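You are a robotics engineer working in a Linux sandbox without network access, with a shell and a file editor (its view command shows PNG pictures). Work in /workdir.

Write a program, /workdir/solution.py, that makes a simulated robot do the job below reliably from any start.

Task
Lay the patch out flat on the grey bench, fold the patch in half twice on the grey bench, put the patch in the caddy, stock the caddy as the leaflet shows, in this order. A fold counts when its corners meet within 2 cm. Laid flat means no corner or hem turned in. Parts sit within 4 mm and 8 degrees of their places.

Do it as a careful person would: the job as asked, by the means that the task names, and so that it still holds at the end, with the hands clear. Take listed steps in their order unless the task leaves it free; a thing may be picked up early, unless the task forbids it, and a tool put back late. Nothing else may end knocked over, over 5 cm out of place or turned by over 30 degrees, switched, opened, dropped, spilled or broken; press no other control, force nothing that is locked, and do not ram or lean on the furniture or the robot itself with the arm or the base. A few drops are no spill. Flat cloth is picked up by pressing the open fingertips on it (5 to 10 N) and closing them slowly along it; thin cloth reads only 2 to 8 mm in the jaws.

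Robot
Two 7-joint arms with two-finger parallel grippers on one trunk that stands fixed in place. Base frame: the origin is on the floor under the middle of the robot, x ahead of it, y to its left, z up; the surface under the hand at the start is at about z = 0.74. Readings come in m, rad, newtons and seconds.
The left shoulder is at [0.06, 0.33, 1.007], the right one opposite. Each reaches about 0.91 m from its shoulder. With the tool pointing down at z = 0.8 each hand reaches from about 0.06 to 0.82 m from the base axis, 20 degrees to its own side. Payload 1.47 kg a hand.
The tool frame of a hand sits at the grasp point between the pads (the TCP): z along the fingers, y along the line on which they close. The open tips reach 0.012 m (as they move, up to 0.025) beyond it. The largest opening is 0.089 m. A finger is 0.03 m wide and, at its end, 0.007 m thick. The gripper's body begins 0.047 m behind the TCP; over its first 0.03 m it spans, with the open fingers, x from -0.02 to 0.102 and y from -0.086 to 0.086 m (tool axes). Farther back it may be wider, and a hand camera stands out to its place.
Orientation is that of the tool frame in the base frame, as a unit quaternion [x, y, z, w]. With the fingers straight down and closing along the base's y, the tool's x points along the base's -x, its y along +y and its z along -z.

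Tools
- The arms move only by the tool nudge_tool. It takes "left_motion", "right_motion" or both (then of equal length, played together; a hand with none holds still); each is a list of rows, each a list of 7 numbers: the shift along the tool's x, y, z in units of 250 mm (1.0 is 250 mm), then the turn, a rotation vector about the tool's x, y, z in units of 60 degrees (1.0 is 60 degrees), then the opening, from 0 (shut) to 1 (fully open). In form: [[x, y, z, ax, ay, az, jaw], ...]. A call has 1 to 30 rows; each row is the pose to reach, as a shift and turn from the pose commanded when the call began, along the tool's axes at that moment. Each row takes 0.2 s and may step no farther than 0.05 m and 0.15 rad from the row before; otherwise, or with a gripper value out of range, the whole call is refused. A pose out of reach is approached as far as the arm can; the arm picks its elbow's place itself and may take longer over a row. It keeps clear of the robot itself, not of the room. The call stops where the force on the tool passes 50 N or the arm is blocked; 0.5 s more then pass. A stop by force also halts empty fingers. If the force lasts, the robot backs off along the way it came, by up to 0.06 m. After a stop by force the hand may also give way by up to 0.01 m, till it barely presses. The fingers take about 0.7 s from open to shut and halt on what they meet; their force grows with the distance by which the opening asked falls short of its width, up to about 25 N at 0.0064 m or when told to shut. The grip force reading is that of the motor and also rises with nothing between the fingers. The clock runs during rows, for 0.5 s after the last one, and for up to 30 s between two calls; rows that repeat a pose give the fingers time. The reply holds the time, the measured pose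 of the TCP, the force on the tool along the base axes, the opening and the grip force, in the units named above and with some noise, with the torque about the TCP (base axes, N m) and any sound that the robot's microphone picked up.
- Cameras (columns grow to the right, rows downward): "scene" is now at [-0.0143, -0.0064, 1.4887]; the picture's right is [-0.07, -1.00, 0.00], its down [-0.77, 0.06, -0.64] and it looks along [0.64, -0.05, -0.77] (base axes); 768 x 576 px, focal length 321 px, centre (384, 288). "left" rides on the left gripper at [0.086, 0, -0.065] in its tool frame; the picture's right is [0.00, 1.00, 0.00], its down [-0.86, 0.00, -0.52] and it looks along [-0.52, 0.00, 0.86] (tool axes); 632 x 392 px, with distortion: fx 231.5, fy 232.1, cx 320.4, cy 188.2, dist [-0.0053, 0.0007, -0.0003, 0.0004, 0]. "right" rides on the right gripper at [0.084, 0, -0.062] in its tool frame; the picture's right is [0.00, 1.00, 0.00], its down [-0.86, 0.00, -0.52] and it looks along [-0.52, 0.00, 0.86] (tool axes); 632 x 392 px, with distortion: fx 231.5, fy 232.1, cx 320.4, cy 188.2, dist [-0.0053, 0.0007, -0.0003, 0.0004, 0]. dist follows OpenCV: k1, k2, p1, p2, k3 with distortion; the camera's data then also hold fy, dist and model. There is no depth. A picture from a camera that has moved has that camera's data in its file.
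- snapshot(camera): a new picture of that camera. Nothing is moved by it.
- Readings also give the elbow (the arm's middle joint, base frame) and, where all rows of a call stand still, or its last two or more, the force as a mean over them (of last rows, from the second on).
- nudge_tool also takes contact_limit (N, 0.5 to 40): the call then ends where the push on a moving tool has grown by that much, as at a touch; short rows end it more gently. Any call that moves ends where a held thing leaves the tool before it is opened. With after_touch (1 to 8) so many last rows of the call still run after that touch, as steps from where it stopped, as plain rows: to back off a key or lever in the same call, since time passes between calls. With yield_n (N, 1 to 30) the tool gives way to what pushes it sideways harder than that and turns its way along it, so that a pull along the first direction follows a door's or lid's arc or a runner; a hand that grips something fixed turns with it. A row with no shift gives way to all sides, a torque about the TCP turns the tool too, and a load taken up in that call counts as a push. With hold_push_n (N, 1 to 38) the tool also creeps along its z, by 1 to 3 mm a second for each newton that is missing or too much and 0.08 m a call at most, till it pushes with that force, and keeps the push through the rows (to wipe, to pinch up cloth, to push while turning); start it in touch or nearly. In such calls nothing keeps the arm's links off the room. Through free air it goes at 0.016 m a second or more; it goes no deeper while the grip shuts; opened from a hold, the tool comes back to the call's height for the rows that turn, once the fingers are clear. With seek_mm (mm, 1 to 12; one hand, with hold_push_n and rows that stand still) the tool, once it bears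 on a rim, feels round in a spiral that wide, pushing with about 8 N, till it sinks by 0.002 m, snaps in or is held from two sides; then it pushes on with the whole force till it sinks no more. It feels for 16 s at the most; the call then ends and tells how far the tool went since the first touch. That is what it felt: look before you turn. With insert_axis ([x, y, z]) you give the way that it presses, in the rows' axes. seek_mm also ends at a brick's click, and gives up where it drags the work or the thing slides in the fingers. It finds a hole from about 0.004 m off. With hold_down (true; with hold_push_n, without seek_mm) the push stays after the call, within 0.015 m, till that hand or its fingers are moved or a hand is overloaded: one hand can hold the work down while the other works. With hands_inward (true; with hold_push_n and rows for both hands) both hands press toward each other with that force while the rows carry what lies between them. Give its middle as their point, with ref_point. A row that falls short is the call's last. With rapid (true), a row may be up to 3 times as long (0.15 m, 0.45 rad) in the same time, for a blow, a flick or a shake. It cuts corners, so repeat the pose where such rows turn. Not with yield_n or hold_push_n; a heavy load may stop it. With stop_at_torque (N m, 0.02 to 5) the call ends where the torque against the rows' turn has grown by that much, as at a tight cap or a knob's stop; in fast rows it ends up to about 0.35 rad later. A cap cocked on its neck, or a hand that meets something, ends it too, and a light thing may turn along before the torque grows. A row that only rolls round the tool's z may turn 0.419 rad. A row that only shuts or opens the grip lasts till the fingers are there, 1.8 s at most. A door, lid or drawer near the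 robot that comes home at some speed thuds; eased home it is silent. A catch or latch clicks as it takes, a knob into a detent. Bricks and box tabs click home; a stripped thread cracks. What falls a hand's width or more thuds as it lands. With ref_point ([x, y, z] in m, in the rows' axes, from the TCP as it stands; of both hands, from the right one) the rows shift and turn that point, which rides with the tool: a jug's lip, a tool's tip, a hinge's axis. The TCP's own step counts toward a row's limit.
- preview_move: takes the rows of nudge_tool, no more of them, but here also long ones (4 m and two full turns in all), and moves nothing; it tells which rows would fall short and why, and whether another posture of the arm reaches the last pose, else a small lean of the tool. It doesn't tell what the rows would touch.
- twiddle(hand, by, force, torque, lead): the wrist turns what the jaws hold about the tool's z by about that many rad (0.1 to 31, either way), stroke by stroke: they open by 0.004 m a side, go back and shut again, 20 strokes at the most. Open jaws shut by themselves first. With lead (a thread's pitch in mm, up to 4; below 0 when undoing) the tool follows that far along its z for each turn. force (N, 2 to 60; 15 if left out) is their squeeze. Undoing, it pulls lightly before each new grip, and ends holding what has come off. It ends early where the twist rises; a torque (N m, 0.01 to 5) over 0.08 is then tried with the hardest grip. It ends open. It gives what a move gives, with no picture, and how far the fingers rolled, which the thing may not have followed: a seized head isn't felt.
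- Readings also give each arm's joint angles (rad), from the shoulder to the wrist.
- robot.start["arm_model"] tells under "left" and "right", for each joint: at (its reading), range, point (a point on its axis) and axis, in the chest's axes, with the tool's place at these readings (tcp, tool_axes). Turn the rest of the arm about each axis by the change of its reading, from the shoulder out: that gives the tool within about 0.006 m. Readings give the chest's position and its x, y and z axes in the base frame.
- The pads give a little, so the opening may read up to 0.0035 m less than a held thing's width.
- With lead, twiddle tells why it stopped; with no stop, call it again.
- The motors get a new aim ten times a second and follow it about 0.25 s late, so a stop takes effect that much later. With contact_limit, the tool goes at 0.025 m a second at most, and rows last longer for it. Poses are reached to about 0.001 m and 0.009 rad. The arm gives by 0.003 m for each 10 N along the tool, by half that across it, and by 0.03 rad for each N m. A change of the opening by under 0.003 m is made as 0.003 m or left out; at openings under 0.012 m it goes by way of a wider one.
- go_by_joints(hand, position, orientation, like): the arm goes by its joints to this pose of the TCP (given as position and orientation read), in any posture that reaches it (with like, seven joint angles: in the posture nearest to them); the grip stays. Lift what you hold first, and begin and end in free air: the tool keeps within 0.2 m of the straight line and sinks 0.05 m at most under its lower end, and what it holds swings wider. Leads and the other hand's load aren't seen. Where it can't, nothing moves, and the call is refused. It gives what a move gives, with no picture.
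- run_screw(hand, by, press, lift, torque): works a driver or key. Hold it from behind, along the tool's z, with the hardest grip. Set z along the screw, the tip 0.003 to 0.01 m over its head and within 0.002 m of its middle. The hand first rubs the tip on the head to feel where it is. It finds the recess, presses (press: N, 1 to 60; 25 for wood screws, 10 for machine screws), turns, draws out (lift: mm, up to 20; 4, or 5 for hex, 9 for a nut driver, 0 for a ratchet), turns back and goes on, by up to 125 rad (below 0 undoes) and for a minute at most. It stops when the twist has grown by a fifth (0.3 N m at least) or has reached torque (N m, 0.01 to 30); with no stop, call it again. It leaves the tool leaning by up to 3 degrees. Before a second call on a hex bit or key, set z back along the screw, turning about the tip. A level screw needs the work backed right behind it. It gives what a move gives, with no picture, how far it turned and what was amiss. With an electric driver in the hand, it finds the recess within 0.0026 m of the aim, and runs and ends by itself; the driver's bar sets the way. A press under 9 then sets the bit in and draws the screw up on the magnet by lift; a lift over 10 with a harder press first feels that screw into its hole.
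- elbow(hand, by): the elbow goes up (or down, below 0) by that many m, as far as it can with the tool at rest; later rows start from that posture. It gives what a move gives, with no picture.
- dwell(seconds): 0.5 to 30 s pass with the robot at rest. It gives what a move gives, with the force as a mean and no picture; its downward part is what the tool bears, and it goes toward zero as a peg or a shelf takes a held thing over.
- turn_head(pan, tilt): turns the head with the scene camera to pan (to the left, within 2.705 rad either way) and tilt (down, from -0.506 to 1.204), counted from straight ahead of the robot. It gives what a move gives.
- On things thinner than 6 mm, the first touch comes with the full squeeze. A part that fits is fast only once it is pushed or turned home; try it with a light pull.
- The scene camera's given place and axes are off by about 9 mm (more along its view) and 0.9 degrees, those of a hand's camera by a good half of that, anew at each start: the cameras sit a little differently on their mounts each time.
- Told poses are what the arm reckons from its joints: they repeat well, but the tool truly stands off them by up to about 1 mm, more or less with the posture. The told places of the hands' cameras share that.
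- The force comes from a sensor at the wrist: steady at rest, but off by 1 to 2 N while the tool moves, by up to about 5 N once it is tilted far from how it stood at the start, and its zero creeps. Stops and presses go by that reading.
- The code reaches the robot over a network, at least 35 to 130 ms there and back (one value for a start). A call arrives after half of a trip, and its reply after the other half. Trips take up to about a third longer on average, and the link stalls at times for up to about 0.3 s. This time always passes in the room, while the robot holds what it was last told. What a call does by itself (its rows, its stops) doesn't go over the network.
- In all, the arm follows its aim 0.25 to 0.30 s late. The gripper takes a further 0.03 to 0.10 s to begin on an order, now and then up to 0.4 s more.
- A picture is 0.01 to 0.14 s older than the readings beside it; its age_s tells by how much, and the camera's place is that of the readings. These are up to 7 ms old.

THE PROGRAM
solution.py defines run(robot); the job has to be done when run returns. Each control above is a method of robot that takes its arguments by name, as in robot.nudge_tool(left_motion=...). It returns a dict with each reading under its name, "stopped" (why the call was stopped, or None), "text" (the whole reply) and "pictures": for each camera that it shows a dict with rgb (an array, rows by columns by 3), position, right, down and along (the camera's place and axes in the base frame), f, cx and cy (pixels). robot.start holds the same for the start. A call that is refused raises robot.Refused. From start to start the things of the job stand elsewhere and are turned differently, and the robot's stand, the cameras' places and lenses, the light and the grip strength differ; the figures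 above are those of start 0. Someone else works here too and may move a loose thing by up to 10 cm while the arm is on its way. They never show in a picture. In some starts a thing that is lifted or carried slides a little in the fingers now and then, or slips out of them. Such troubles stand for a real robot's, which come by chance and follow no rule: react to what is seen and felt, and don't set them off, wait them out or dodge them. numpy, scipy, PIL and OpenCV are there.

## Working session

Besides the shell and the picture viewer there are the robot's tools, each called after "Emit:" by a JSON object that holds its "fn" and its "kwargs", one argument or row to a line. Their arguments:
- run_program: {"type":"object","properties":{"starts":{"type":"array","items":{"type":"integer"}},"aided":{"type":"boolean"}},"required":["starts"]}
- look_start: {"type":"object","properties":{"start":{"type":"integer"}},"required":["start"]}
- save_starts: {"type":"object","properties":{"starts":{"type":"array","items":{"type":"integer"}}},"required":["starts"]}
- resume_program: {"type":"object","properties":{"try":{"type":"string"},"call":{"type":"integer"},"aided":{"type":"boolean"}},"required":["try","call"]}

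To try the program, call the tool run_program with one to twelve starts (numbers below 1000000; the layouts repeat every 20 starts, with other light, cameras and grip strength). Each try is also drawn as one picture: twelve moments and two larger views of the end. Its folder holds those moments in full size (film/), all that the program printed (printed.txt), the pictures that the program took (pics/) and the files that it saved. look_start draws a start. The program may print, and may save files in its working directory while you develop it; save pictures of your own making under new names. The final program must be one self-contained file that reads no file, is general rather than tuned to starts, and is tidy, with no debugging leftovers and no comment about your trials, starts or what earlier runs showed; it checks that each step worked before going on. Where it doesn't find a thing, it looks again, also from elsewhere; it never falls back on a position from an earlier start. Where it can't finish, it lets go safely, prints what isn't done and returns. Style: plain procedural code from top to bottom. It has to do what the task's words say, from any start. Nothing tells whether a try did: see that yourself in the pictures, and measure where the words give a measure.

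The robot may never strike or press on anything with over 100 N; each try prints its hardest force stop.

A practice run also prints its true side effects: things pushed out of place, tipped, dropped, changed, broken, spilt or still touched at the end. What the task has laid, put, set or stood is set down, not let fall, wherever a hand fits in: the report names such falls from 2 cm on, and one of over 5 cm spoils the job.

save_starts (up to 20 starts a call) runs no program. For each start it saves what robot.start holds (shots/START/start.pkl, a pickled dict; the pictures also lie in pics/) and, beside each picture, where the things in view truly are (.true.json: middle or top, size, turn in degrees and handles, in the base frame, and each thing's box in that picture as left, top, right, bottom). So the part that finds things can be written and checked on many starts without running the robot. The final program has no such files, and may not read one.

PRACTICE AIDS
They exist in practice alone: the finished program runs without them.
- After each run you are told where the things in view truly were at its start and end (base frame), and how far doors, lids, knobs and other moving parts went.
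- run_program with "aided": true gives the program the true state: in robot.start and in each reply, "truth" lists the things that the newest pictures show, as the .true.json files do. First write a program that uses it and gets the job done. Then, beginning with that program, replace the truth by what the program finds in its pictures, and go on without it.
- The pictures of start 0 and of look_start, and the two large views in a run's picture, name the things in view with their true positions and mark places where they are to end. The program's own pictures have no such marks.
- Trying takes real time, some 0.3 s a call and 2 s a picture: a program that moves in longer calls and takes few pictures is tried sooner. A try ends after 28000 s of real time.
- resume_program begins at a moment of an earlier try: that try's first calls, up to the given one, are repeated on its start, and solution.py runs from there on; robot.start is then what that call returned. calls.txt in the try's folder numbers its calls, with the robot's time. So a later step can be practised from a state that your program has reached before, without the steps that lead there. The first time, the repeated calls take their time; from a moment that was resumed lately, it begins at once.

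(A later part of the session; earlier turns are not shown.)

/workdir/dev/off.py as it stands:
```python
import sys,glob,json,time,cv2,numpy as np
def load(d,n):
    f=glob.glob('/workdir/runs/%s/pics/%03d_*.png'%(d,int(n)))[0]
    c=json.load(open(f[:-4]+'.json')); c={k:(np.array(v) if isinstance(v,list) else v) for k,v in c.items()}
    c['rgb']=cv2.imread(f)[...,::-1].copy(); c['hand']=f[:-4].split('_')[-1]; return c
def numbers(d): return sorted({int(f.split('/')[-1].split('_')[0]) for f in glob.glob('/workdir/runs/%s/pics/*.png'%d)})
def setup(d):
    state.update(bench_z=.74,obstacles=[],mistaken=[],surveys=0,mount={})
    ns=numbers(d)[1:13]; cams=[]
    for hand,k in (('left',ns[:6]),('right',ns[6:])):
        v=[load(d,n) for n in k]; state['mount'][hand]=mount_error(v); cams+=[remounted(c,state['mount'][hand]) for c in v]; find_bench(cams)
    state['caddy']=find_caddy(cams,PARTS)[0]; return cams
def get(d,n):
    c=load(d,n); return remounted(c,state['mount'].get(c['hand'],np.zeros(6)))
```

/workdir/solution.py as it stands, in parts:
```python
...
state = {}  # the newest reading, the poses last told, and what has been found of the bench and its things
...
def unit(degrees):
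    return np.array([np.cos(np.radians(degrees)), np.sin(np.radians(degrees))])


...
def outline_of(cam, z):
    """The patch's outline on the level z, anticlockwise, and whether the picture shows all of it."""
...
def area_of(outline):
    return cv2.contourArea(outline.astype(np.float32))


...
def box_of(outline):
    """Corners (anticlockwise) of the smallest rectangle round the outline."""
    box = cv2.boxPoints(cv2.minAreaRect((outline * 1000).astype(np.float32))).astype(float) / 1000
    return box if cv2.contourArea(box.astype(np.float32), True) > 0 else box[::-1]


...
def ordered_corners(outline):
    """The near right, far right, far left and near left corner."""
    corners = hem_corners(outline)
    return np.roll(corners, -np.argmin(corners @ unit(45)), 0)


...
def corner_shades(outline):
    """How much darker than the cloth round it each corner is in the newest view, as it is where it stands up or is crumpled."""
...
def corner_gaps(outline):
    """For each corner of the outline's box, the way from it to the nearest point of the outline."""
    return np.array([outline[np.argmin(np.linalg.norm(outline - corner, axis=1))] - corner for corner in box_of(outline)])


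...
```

View /tmp/m.png

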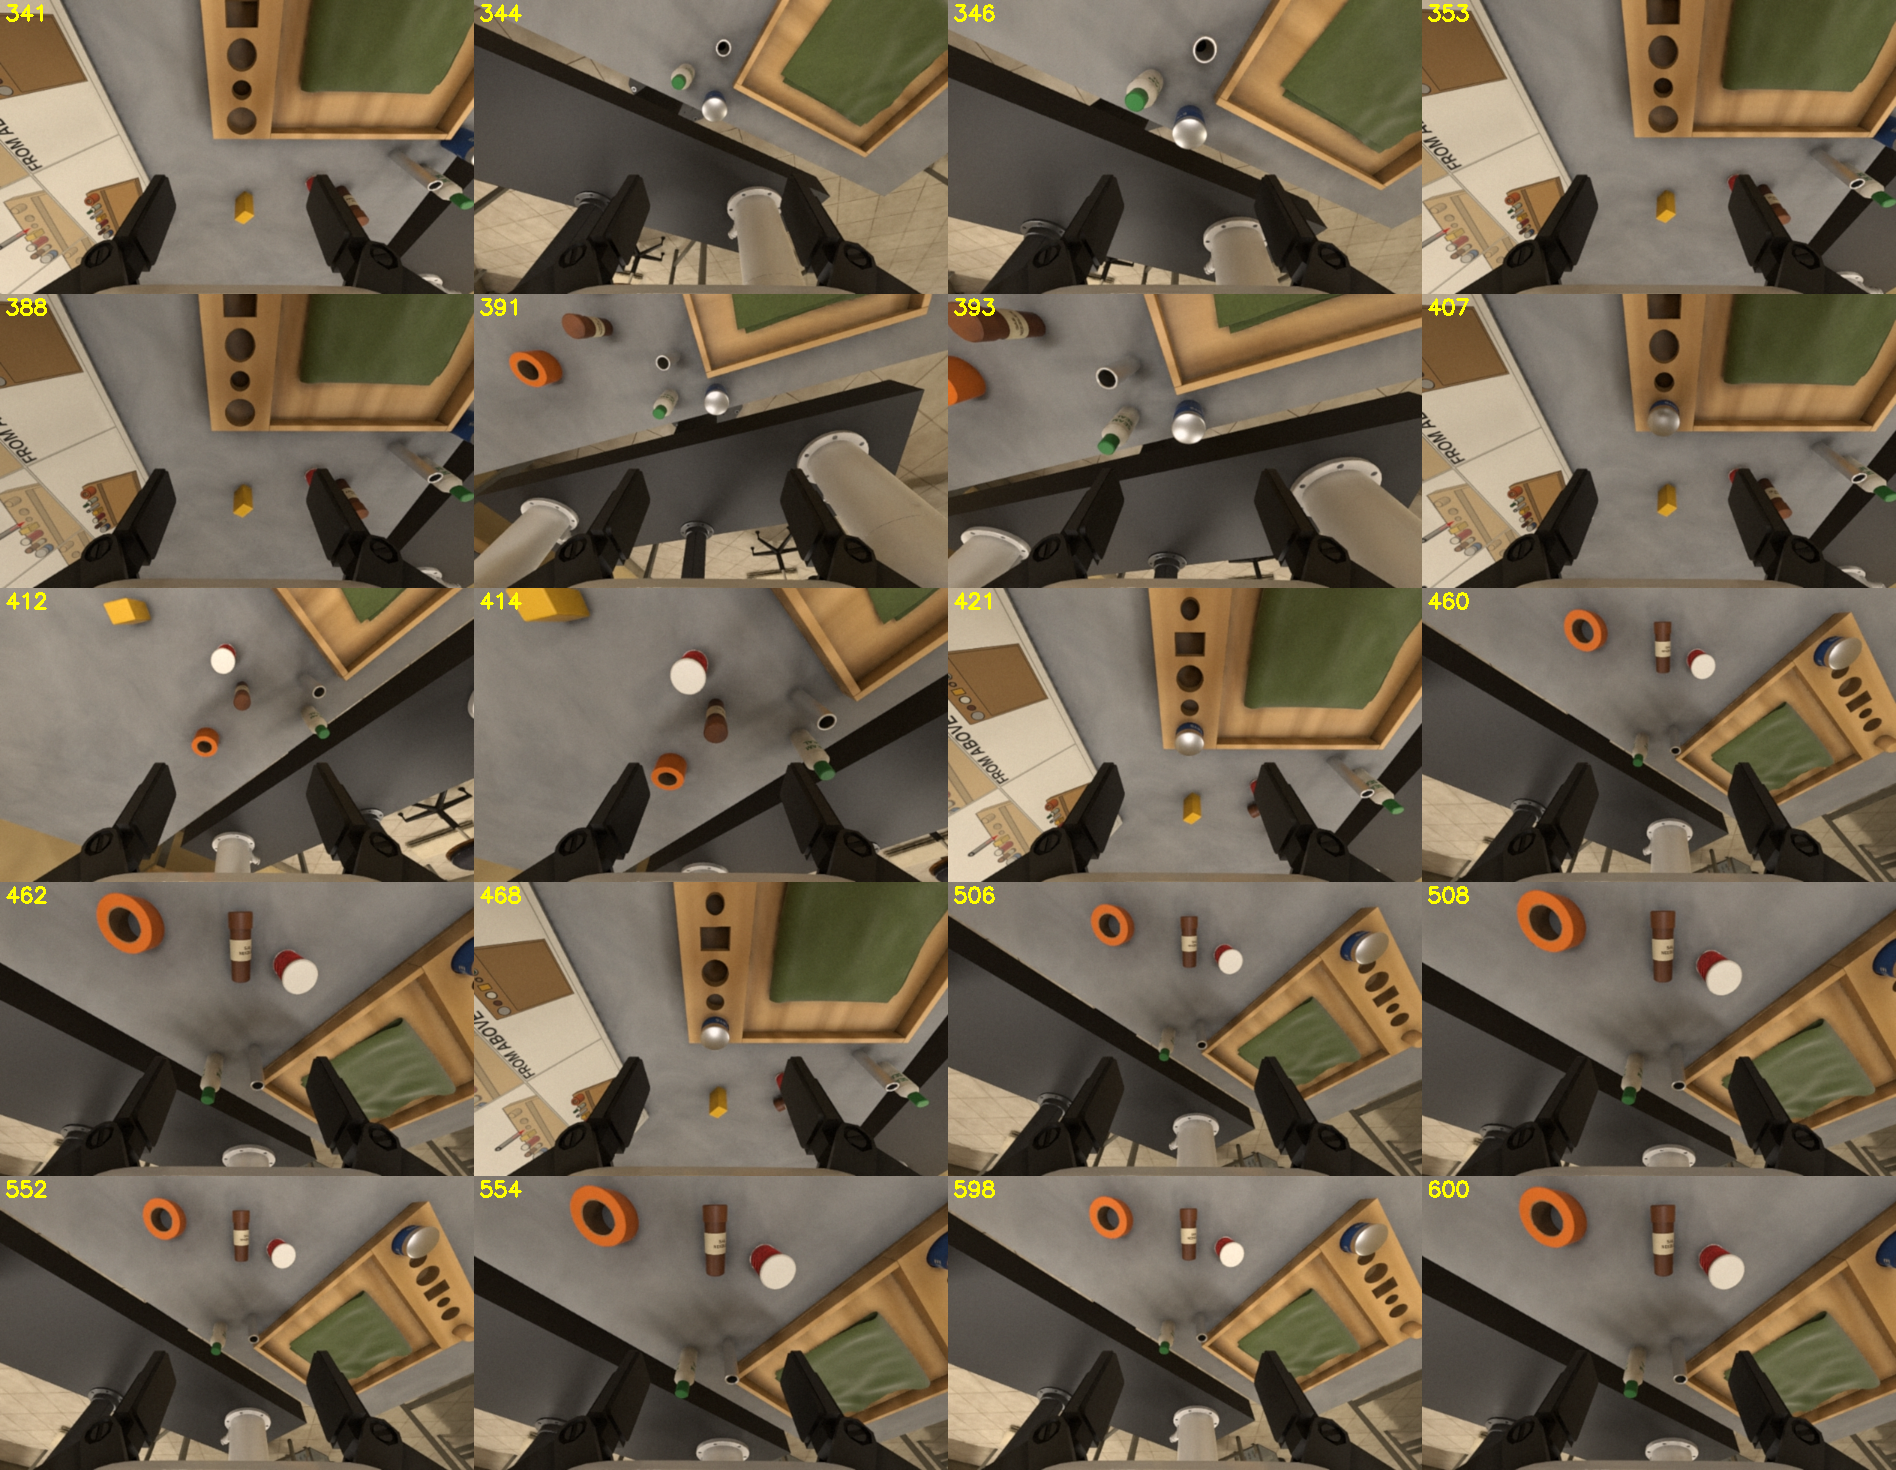

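```bash
cd /workdir; cat > /tmp/w.py <<'E'
import glob,re,numpy as np
out=[]
for f in sorted(glob.glob('/workdir/runs/05[0-4]_start*/log.txt')+glob.glob('/workdir/runs/046_start*/log.txt')):
    L=open(f).read().split('\n'); 
    for i,l in enumerate(L):
        if l=='WIPE' and L[i-1].startswith('FLAT?'):
            nxt=next((j for j in range(i+1,len(L)) if L[j].startswith('FLAT?')),None)
            if nxt is None: continue
            z=lambda s:np.array(re.findall(r'\[([^\]]*)\]',s)[2].split(),float)
            F=[float(re.search(r'F\[([^\]]*)\]',x)[1].split(',')[2]) for x in L[i+1:nxt] if 'F[' in x]
            for a,b in zip(z(L[i-1]),z(L[nxt])): out.append((a,b))
out=np.array(out); print(len(out))
for lo,hi in ((-99,3),(3,6),(6,10),(10,15),(15,40)):
    m=(out[:,0]>=lo)&(out[:,0]<hi); print(lo,hi,m.sum(),np.percentile(out[m,1],[10,25,50,75,90,97]))
E
python3 /tmp/w.py
cat > /tmp/t.py <<'E'
exec(open('/workdir/solution.py').read()); exec(open('/workdir/dev/off.py').read())
import pickle,os
state['bench_z']=.74
def feat(c):
    state['view']=c; o=outline_of(c,.743)[0]; k=np.argmin(box_of(o)@unit(45)); g=np.roll(np.linalg.norm(corner_gaps(o),axis=1),-k)
    return o,corner_shades(o),1000*g
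rows=[]
S=pickle.load(open('/tmp/foldset.pkl','rb'))
for s in S:
    if s['err']<40 and s['kind']=='fold2':
        d=pickle.load(open(s['flat'],'rb')); o,sh,g=feat(d['cam']); T=np.array([t for t in d['truth'] if t['name']=='patch'][0]['own_corners'])
        z=[int(round(1000*T[np.argmin(np.linalg.norm(T[:,:2]-c,axis=1)),2]-740)) for c in ordered_corners(o)]
        rows.append((s['err'],s['name']+'/%d'%s['err2'],sh,g,z,feat(pickle.load(open(s['strip'],'rb'))['cam'])[1][3],feat(pickle.load(open(s['file'],'rb'))['cam'])[1][0]))
E_=dict(zip([220,223,227,228,229,231,232,233,234,235,237,238,240,241,242,244,245,246,249,250,251,253,256,259],[11,14,8,8,16,11,11,26,18,9,8,7,10,41,11,12,21,13,6,16,6,8,9,7]))
for d in sorted(glob.glob('/workdir/runs/05[56]_start*')):
    d=os.path.basename(d); seq=[]
    for n in numbers(d)[13:]:
        f=glob.glob('/workdir/runs/%s/pics/%03d_*.json'%(d,n))[0]; c=json.load(open(f))
        if 'left' in f.split('/')[-1] and c['position'][2]>1.2 and c['along'][2]<-.95:
            c=load(d,n); o=outline_of(c,.743)[0]
            if o is not None: seq.append((c,area_of(o)))
    k=max(i for i,(c,a) in enumerate(seq) if a>.095); p=min(i for i in range(k,len(seq)) if seq[i][1]<.033)
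    o,sh,g=feat(seq[k][0]); rows.append((E_[int(d[-3:])],d,sh,g,None,feat(seq[k+1][0])[1][3],feat(seq[p][0])[1][0]))
for r in sorted(rows,key=lambda r:-r[0]): print('e%2d %-16s'%r[:2],'shade',(100*r[2]).astype(int),'gap',r[3].astype(int),r[4],'strip %.2f packet %.2f'%r[5:])
E
python3 /tmp/t.py
```

```text
444
-99 3 307 [1.   1.   1.   1.   2.   3.82]
3 6 60 [2.   3.   4.   5.   7.   7.23]
6 10 40 [ 4.9  6.   7.   8.  10.  11. ]
10 15 25 [ 8.2 10.  11.  13.  13.6 15. ]
15 40 12 [10.5  15.   16.5  20.   22.7  24.34]
e41 056_start241     shade [ 4  3  2 17] gap [ 4  7  6 12] None strip 0.15 packet 0.12
e31 053:196:027/31   shade [6 5 4 3] gap [5 4 7 5] [1, 7, 1, 1] strip 0.06 packet 0.12
e31 052:179:036/29   shade [5 4 3 7] gap [ 4 10  6  8] [1, 2, 1, 1] strip 0.04 packet 0.34
e27 053:181:026/17   shade [ 2  3  1 13] gap [5 6 5 8] [1, 1, 1, 14] strip 0.17 packet 0.23
e26 054:204:026/26   shade [ 4  3  4 11] gap [ 5  5 10  3] [3, 1, 1, 6] strip 0.11 packet 0.22
e26 055_start233     shade [ 4  3  4 30] gap [4 7 4 7] None strip 0.30 packet 0.29
e25 054:209:024/25   shade [7 2 4 4] gap [5 9 4 5] [9, 1, 1, 1] strip 0.02 packet 0.04
e22 052:179:076/19   shade [ 6  4 11 10] gap [ 8  5 10  3] [1, 1, 13, 8] strip 0.12 packet 0.05
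e21 046:6:030/17     shade [ 3 13  7  7] gap [5 7 6 6] [1, 1, 13, 1] strip 0.02 packet 0.14
e21 056_start245     shade [ 4  7  1 23] gap [5 7 6 9] None strip 0.24 packet 0.18
e20 052:170:027/18   shade [6 6 4 3] gap [ 6 10 11  3] [1, 1, 1, 1] strip 0.03 packet 0.18
e18 055_start234     shade [ 6  2  3 16] gap [4 4 5 6] None strip 0.25 packet 0.13
e17 052:172:046/17   shade [5 5 3 8] gap [10  3  9  4] [1, 1, 1, 1] strip 0.07 packet 0.04
e17 052:172:026/17   shade [4 8 6 5] gap [8 4 7 5] [1, 6, 1, 1] strip 0.04 packet 0.10
e17 053:181:039/17   shade [3 3 2 2] gap [ 7  2 11  5] [1, 5, 1, 5] strip 0.04 packet 0.08
e17 046:19:030/17    shade [6 5 2 7] gap [ 7  5 10  4] [1, 1, 1, 1] strip 0.05 packet 0.23
e17 046:2:024/16     shade [5 6 7 3] gap [8 5 4 2] [1, 2, 3, 1] strip 0.06 packet 0.04
e16 052:175:025/16   shade [ 5 11  2 14] gap [5 9 6 7] [1, 4, 1, 1] strip 0.12 packet 0.12
e16 052:163:032/14   shade [5 7 6 4] gap [7 6 9 4] [1, 1, 6, 1] strip 0.06 packet 0.00
e16 055_start229     shade [ 5 30  2  4] gap [ 4 14  3  3] None strip 0.08 packet 0.20
e16 056_start250     shade [ 6 12  2  7] gap [3 5 4 5] None strip 0.08 packet 0.05
e14 046:3:035/14     shade [36  5  6  8] gap [10  7  9  5] [19, 1, 1, 1] strip 0.05 packet 0.06
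e14 053:185:043/6    shade [ 7 21  3 14] gap [ 3  8  3 11] [7, 12, 1, 16] strip 0.19 packet 0.10
e14 055_start223     shade [24  2  2 10] gap [9 3 9 3] None strip 0.07 packet 0.11
e13 053:194:040/7    shade [6 2 2 4] gap [4 6 5 3] [1, 1, 1, 2] strip 0.03 packet 0.04
e13 052:171:025/12   shade [2 7 3 6] gap [4 4 6 8] [4, 1, 1, 8] strip 0.05 packet 0.13
e13 046:1:029/13     shade [4 3 3 3] gap [8 6 7 4] [1, 1, 5, 1] strip 0.06 packet 0.09
e13 046:14:034/13    shade [4 8 3 3] gap [ 5  5 10  6] [4, 1, 1, 1] strip 0.07 packet 0.10
e13 053:189:033/12   shade [11  5  5  4] gap [6 6 4 8] [1, 1, 1, 1] strip 0.08 packet 0.18
e13 052:173:026/11   shade [2 8 4 7] gap [ 6 10  5  5] [4, 8, 1, 2] strip 0.07 packet 0.10
e13 056_start246     shade [19  5  1  5] gap [6 8 3 9] None strip 0.06 packet 0.07
e12 054:219:032/6    shade [13  5  3  4] gap [4 7 7 7] [10, 9, 1, 2] strip 0.06 packet 0.07
e12 053:182:027/3    shade [11  7  3  8] gap [6 7 2 8] [2, 10, 8, 1] strip 0.05 packet 0.11
e12 056_start244     shade [5 4 1 4] gap [3 9 4 3] None strip 0.02 packet 0.04
e11 052:168:025/10   shade [2 2 5 7] gap [ 6  7  2 10] [2, 3, 1, 1] strip 0.06 packet 0.11
e11 052:169:025/7    shade [12 22  5  4] gap [ 7 12  4  3] [6, 8, 1, 1] strip 0.05 packet 0.06
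e11 055_start220     shade [5 3 5 3] gap [6 4 7 3] None strip 0.03 packet 0.09
e11 055_start231     shade [ 3  4  3 10] gap [4 7 4 9] None strip 0.06 packet 0.04
e11 055_start232     shade [7 7 3 3] gap [5 3 3 7] None strip 0.06 packet 0.08
e11 056_start242     shade [11  2  5  4] gap [4 8 5 7] None strip 0.04 packet 0.12
e10 052:177:025/9    shade [12  3  2  4] gap [6 7 3 9] [4, 2, 1, 2] strip 0.04 packet 0.18
e10 053:186:029/7    shade [2 2 2 2] gap [6 5 6 3] [1, 3, 1, 3] strip 0.05 packet 0.04
e10 054:215:067/9    shade [5 5 6 9] gap [ 9  3 14  6] [1, 10, 1, 1] strip 0.14 packet 0.12
e10 056_start240     shade [3 2 3 5] gap [5 3 3 5] None strip 0.02 packet 0.05
e 9 046:5:024/9      shade [2 4 3 2] gap [ 5  5  4 10] [2, 3, 1, 1] strip 0.03 packet 0.05
e 9 054:215:025/7    shade [ 9 10  2  5] gap [6 5 2 9] [5, 5, 6, 1] strip 0.02 packet 0.05
e 9 054:205:025/7    shade [8 2 2 3] gap [7 7 7 8] [1, 3, 1, 1] strip 0.03 packet 0.07
e 9 053:196:043/6    shade [8 6 5 7] gap [3 8 8 9] [1, 1, 1, 2] strip 0.07 packet 0.07
e 9 054:206:024/5    shade [4 3 3 1] gap [6 4 5 3] [2, 6, 2, 1] strip 0.01 packet 0.03
e 9 054:210:028/4    shade [8 3 3 0] gap [6 7 5 5] [1, 1, 1, 1] strip 0.01 packet 0.04
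e 9 055_start235     shade [15  3  4  4] gap [ 4  9  3 10] None strip 0.07 packet 0.03
e 9 056_start256     shade [7 3 4 3] gap [5 2 8 5] None strip 0.06 packet 0.08
e 8 054:201:034/6    shade [ 5  8  3 12] gap [4 8 5 6] [3, 4, 1, 1] strip 0.10 packet 0.05
e 8 052:167:024/7    shade [5 3 3 1] gap [9 8 5 6] [1, 1, 1, 1] strip 0.02 packet 0.03
e 8 046:4:024/6      shade [1 5 1 4] gap [6 3 5 3] [1, 7, 7, 1] strip 0.04 packet 0.04
e 8 053:191:030/7    shade [21  3  1  3] gap [4 7 8 8] [11, 1, 1, 1] strip 0.03 packet 0.04
e 8 053:184:026/8    shade [7 3 5 8] gap [ 4 10  4  7] [1, 1, 1, 1] strip 0.07 packet 0.04
e 8 055_start227     shade [ 1 15  4  2] gap [5 9 4 4] None strip 0.03 packet 0.09
e 8 055_start228     shade [1 3 3 4] gap [4 8 7 5] None strip 0.02 packet 0.05
e 8 055_start237     shade [ 3  5  4 14] gap [4 4 5 5] None strip 0.09 packet -0.00
e 8 056_start253     shade [ 4 23  1  1] gap [5 9 4 5] None strip 0.02 packet 0.05
e 7 046:16:026/7     shade [2 4 2 5] gap [6 4 7 4] [1, 4, 1, 1] strip 0.02 packet 0.03
e 7 053:198:033/4    shade [8 4 4 6] gap [6 6 8 5] [1, 1, 8, 1] strip 0.08 packet 0.02
e 7 054:202:031/1    shade [ 9  1  3 11] gap [ 3  4  9 11] [12, 1, 1, 1] strip 0.07 packet 0.02
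e 7 055_start238     shade [11  1  2  6] gap [ 6  4  3 10] None strip 0.04 packet 0.05
e 7 056_start259     shade [6 6 2 6] gap [5 5 2 5] None strip 0.05 packet 0.07
e 6 052:178:027/6    shade [7 5 3 3] gap [5 7 3 8] [1, 1, 2, 1] strip 0.03 packet 0.05
e 6 046:0:023/6      shade [1 7 4 3] gap [4 7 9 6] [1, 1, 1, 1] strip 0.03 packet 0.02
e 6 053:184:042/4    shade [5 6 3 9] gap [5 8 4 4] [1, 1, 1, 1] strip 0.05 packet 0.03
e 6 054:216:025/4    shade [5 4 2 4] gap [5 4 8 6] [2, 1, 2, 1] strip 0.02 packet 0.03
e 6 056_start249     shade [3 4 5 7] gap [5 5 5 4] None strip 0.06 packet 0.05
e 6 056_start251     shade [2 3 4 6] gap [5 5 7 9] None strip 0.03 packet 0.06
e 5 054:200:028/5    shade [4 1 5 3] gap [6 5 7 3] [1, 1, 1, 1] strip 0.03 packet 0.08
e 5 053:185:026/4    shade [4 5 2 3] gap [9 4 6 7] [4, 1, 1, 1] strip 0.03 packet 0.02
e 5 053:194:026/3    shade [5 5 5 3] gap [5 7 5 7] [2, 1, 2, 1] strip 0.03 packet 0.03
e 5 053:187:026/3    shade [7 7 3 2] gap [9 7 7 8] [4, 1, 1, 1] strip 0.04 packet 0.04
```

```bash
cd /workdir; wc -l dev/*.py solution.py; cat dev/folds.py
```

```text
    47 dev/base0.py
    74 dev/calib.py
   137 dev/cloth.py
   118 dev/cloth_051.py
   246 dev/cloth_old.py
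   193 dev/core.py
    16 dev/corners.py
    15 dev/data.py
    62 dev/dbg.py
    79 dev/exp1.py
    21 dev/exp10.py
    23 dev/exp11.py
    37 dev/exp12.py
    30 dev/exp13.py
    33 dev/exp14.py
    37 dev/exp15.py
    39 dev/exp16.py
    11 dev/exp17.py
    37 dev/exp18.py
    18 dev/exp19.py
    26 dev/exp2.py
    24 dev/exp20.py
    12 dev/exp21.py
    15 dev/exp22.py
    25 dev/exp23.py
    42 dev/exp24.py
    13 dev/exp25.py
     6 dev/exp26.py
    23 dev/exp27.py
    20 dev/exp28.py
   170 dev/exp29.py
    21 dev/exp3.py
    19 dev/exp4.py
    26 dev/exp5.py
    33 dev/exp6.py
    35 dev/exp7.py
    31 dev/exp8.py
    34 dev/exp9.py
    37 dev/ff.py
    36 dev/final.py
  1545 dev/final_055.py
  1561 dev/final_056.py
   191 dev/folds.py
   128 dev/folds_038.py
   131 dev/folds_039.py
   124 dev/folds_040.py
   139 dev/folds_041.py
   131 dev/folds_042.py
   180 dev/folds_046.py
   173 dev/folds_050.py
   173 dev/folds_051.py
   200 dev/folds_052.py
   190 dev/folds_053.py
   190 dev/folds_054.py
    21 dev/foldset.py
    17 dev/fv.py
   344 dev/hands.py
   369 dev/hands_030.py
   317 dev/hands_051.py
   326 dev/hands_052.py
   329 dev/hands_053.py
   332 dev/hands_054.py
    20 dev/ik.py
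    18 dev/kin.py
    24 dev/km.py
     7 dev/last.py
    23 dev/layers.py
     5 dev/lib.py
     6 dev/m2.py
   154 dev/main.py
   145 dev/main_052.py
   145 dev/main_054.py
    15 dev/mont.py
    14 dev/off.py
    19 dev/phase.py
    17 dev/pv.py
    22 dev/rack.py
     9 dev/seq.py
    14 dev/seq2.py
    27 dev/st.py
   225 dev/stock.py
   149 dev/stock_049.py
   279 dev/survey.py
   175 dev/survey_0.py
   277 dev/survey_051.py
    25 dev/t_cal.py
     5 dev/t_edge.py
    13 dev/wipe_old.py
    15 dev/zoom.py
  1561 solution.py
 12440 total
INWARD = {"left": -1, "right": 1}
OVERHANG = 0.026


def drop_crease(robot, hands, jaw):
    """Lets go of a crease and tips it forward as the fingers leave."""
    move(robot, {hand: [changed(measured(hand), jaw=jaw)] for hand in hands})
    move(robot, {hand: [changed(measured(hand), z=measured(hand)[2] + 0.03, xy=measured(hand)[:2] + [0.03, 0]),
                        changed(measured(hand), z=measured(hand)[2] + 0.07, xy=measured(hand)[:2] + [0.04, 0])] for hand in hands})
    let_go(robot, hands, jaw)


def first_fold(robot, outline):
    """Pinches the patch at both ends of its middle line, lifts it till it hangs double, lowers it before the bench
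    and draws it on over the front edge, which keeps both halves taut."""
    right, left = middle_line(outline, 90)
    line, front = bearing(left - right), state["front"]
    log('FOLD1', right.round(4), left.round(4), tp('own_corners'))  #D
    inward, jaw = 0.012 * unit(line), 0.042
    grasps = {hand: (xy + [0.001, 0], line, jaw, np.zeros(2)) for hand, xy in (("right", right + inward), ("left", left - inward))}
    held = pinch(robot, grasps, (0.0,))
    log('GATHER', width('right'), width('left'))  #D
    if held:
        span = span_now()
        y = state["limit"] + 0.04 + span / 2
        held = carry(robot, [(middle_now(), 0.2, line_now(), span), ([front + 0.05, y], 0.2, 90, span)])
    if held:
        span = stretch(robot, 0.2, 0.04)
        gaps(robot, 'hang')  #D
        track = [(-0.035, 0.2), (-0.035, 0.04), (0.02, 0.02)]
        held = (carry(robot, [([front + ahead, y], height, 90, span) for ahead, height in track], lean=(-20, 0), step=0.035)
                and carry(robot, [([front + 0.2, y], 0.011, 90, span)], step=0.03))
        gaps(robot, 'drawn')  #D
    set_down(robot)
    drop_crease(robot, grasps, 0.03)
    park(robot, "right")
    return see_patch(robot, [front + 0.14, state["limit"] + 0.2])


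def slide_patch(robot, xy, heading, stations, force=3):
    """Presses the left hand's open fingertips on the patch and slides it over the bench. A station: place and heading."""
    jaw, lean = 0.08, -14 if stations[-1][0][0] < 0.34 else 0
    if hover(robot, {"left": (xy, heading, jaw, None)}, lean=lean):
        zero = press(robot, "left", force, 8)
        p = measured("left")
        path = [changed(p, xy=p[:2] + place - xy, heading=turn, lean=turned(p[4:6], turn - heading)) for place, turn in stations]
        move(robot, {"left": path}, step=0.015, turn=0.1, hold_push_n=force + zero)
    let_go(robot, ["left"], jaw)


def scoop_pose(hand, tip, height, lean, jaw, roll=0):
    """A hand's pose, pointing down and toward the other hand, with the lower finger's tip at this place and height."""
    side = INWARD[hand]
    p = pose(tip, state["bench_z"] + height, -side * roll, jaw, (0, side * lean))
    _, y, z = rotation(p).as_matrix().T
    p[:3] -= side * y * jaw / 2 + tips_beyond_tcp(jaw) * z
    return p


def sweep(robot, tips, stations, **options):
    """Takes scooping hands through stations: ahead of and inward from their tips' places, height, lean, opening, roll."""
    return move(robot, {hand: [scoop_pose(hand, tip + [ahead, INWARD[hand] * inward], *stance)
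                               for ahead, inward, *stance in stations] for hand, tip in tips.items()}, **options)


def scoop(robot, corners):
    """Takes corners that stand out over the bench's front edge by their faces: a finger dips beside each, goes under it
    and raises it, then the other shuts on it. Gives the places of the fingertips."""
    tips = {hand: np.array([state["front"] - 0.023, y + INWARD[hand] * 0.021]) for hand, y in corners.items()}
    sweep(robot, tips, [(0, -0.08, 0.15, 45, 0.066), (0, -0.06, 0.02, 45, 0.066)])
    sweep(robot, tips, [(0, -0.026, -0.033, 45, 0.066), (0, -0.003, -0.033, 45, 0.066)], step=0.015, contact_limit=6)
    sweep(robot, tips, [(0, 0, 0.004, 45, 0.045), (0.008, 0, 0.006, 45, 0.045)], step=0.008)
    tips = {hand: tip + [0.008, 0] for hand, tip in tips.items()}
    sweep(robot, tips, [(0, 0, 0.006, 45, jaw) for jaw in (0.036, 0.027, 0.018, 0.009, 0, 0, 0)])
    for hand in tips: log('GATHER scoop', hand, width(hand), state['reading'][hand + '_grip_force'])  #D
    return tips


def slide_to_edge(robot, outline):
    """Slides the patch square to the bench till its near end stands out over the front edge, clear of the parts.
    Gives the near corners, reckoned from the far ones since the end droops."""
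    lengths, y = sides_of(ordered_corners(outline))[[0, 2], None], max(0.22, state["limit"] + 0.12)
    for attempt in range(4):
        corners = ordered_corners(outline)
        turn = bearing(corners[1] + corners[2] - corners[0] - corners[3])
        near = corners[1:3] - lengths * unit(turn)
        middle = (near + corners[1:3]).mean(0) / 2
        squared = middle + np.array([turned(corner - middle, -turn) for corner in near])
        shift = np.array([state["front"] - OVERHANG - squared[:, 0].mean(), y - squared[0, 1]])
        log('GAPS slide', shift.round(4), round(turn, 1), near.round(4).tolist(), tp('own_corners'), state["front"] - OVERHANG, y)  #D
        if abs(shift[0]) < 0.004 and abs(shift[1]) < 0.015 and abs(turn) < 3:
            return near
        slide_patch(robot, middle, turn, [(middle + shift, 0)], 3 + 0.5 * attempt)
        outline = see_patch(robot, middle + shift)
        if outline is None:
            break
    return None


def turn_strip(robot, outline):
    """Turns the strip on the bench till its open hems face the right hand."""
    near, far = middle_line(outline, 0)
    place = np.array([state["front"] + 0.19, max(0.3, state["limit"] + 0.2)])
    slide_patch(robot, (near + far) / 2, bearing(far - near), [(place, 0), (place, 90)])
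    return see_patch(robot, place)


def scene_corners(robot, expected):
    """The strip's near corners as the head sees them; the expected ones if it sees none near to those."""
    cam = snapshot(robot, "scene")
    keep('scene', cam)  #D
    outline = outline_of(cam, state["bench_z"] + 0.003)[0]
    if outline is None or np.abs(near_corners(outline) - expected).max() > 0.12:
        log('GAPS scene unexpected')  #D
        return expected
    return near_corners(outline)


def withdraw(robot, tips, height, lean):
    """Opens scooping hands and draws the lower fingers out from under the corners."""
    sweep(robot, tips, [(0, inward, height + rise, lean - upright, 0.02) for inward, rise, upright in
                        ((0.003, 0, 0), (-0.015, 0.003, 3), (-0.035, 0.022, 10), (-0.04, 0.16, 15))], step=0.02)


def lay_end_back(robot, tips, corners, scene_error):
    """Lifts the held end, draws the strip on over the front edge and lays that end back on the free one, as the head
    sees it. The hands roll with the hanging strip, so that its two layers don't shift on each other."""
    sweep(robot, tips, [(ahead, 0.004, height, lean, 0, roll) for ahead, height, lean, roll in
                        ((0.03, 0.06, 50, 10), (0.12, 0.2, 65, 45), (0.16, 0.35, 65, 60))])
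    if not both_hold():
        set_down(robot)
        let_go(robot, tips)
        return
    sweep(robot, tips, [(-0.03, 0.004, height, 65, 0, 60) for height in (0.35, 0.23)])
    gaps(robot, 'hang')  #D
    sweep(robot, tips, [(ahead, 0.004, height, 60, 0, 60) for ahead, height in ((0.1, 0.19), (0.2, 0.13), (0.25, 0.12))], step=0.03)
    for stations in (((0.14, 0.135, 60, 30), (0.07, 0.09, 55, 0)), ((0.02, 0.035, 50, 0), (0, 0.012, 45, 0))):
        way = scene_corners(robot, corners + scene_error + [0.075, 0]) - scene_error - corners
        log('GAPS true', tp('own_corners'), 'free', (way + corners).round(4).tolist(), way.round(4).tolist())  #D
        aims = {hand: tips[hand] + [way[k, 0] - 0.0045, way[:, 1].mean()] for k, hand in enumerate(("right", "left"))}
        sweep(robot, aims, [(ahead, 0.003, height, lean, 0, roll) for ahead, height, lean, roll in stations], step=0.02)
    withdraw(robot, aims, 0.012, 45)


def second_fold(robot, outline):
    """Takes one end of the strip by its corners and lays it on the other."""
    state["reading"] = robot.turn_head(pan=0.7, tilt=1.1)
    corners = ordered_corners(outline)[[0, 3]]
    scene_error = scene_corners(robot, corners) - corners
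    log('FOLD2 scene error', scene_error.round(4).tolist())  #D
    corners = slide_to_edge(robot, outline)
    if corners is None:
        return see_patch(robot, work_middle())
    tips = scoop(robot, {"right": corners[0, 1], "left": corners[1, 1]})
    if both_hold() and max(width("left"), width("right")) < 0.006:
        lay_end_back(robot, tips, corners, scene_error)
    else:
        withdraw(robot, tips, 0.006, 45)
    park(robot, "right")
    return see_patch(robot, corners.mean(0) + [0.15, 0])


def trailing(xy, height, hang, lean):
    """The right hand's pose with the packet's corner: as it lies (hang 0) or with its diagonal upright (hang 1)."""
    p = pose(xy, state["bench_z"] + height, -45 * hang, 0, hang * np.array([-25, 25]) + (1 - hang) * np.array([0, lean]))
    p[:3] -= tips_beyond_tcp(0) * rotation(p).apply([0, 0, 1.0])
    return p


def put_in_caddy(robot, outline, tray):
    """Lifts the packet by its four open corners and trails it down in the tray along its diagonal."""
    corners = slide_to_edge(robot, outline)
    park(robot, "left")
    if corners is None:
        return
    gaps(robot, 'slid')  #D
    start, end = scoop(robot, {"right": corners[0, 1]})["right"], tray + [-0.066, -0.06]
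    if not holds("right"):
        withdraw(robot, {"right": start}, 0.006, 45)
        return
    move(robot, {"right": [trailing(start + 0.02, 0.08, 0.5, 45), trailing(start + [0.05, 0.02], 0.2, 1, 45),
                           trailing([start[0] + 0.03, state["limit"] + 0.06], 0.32, 1, 45)]})
    if holds("right"):
        move(robot, {"right": [trailing(end + 0.135, 0.32, 1, 45)]})
        tidy_posture(robot, "right")
        gaps(robot, 'carried')  #D
    if holds("right"):
        move(robot, {"right": [trailing(end + ahead, height, hang, 28) for ahead, height, hang in
                               ((0.135, 0.22, 1), (0.113, 0.176, 1), (0.064, 0.106, 0.7), (0.014, 0.041, 0.2), (0, 0.02, 0))]}, step=0.03)
        withdraw(robot, {"right": end}, 0.02, 28)
    let_go(robot, ["right"])
```

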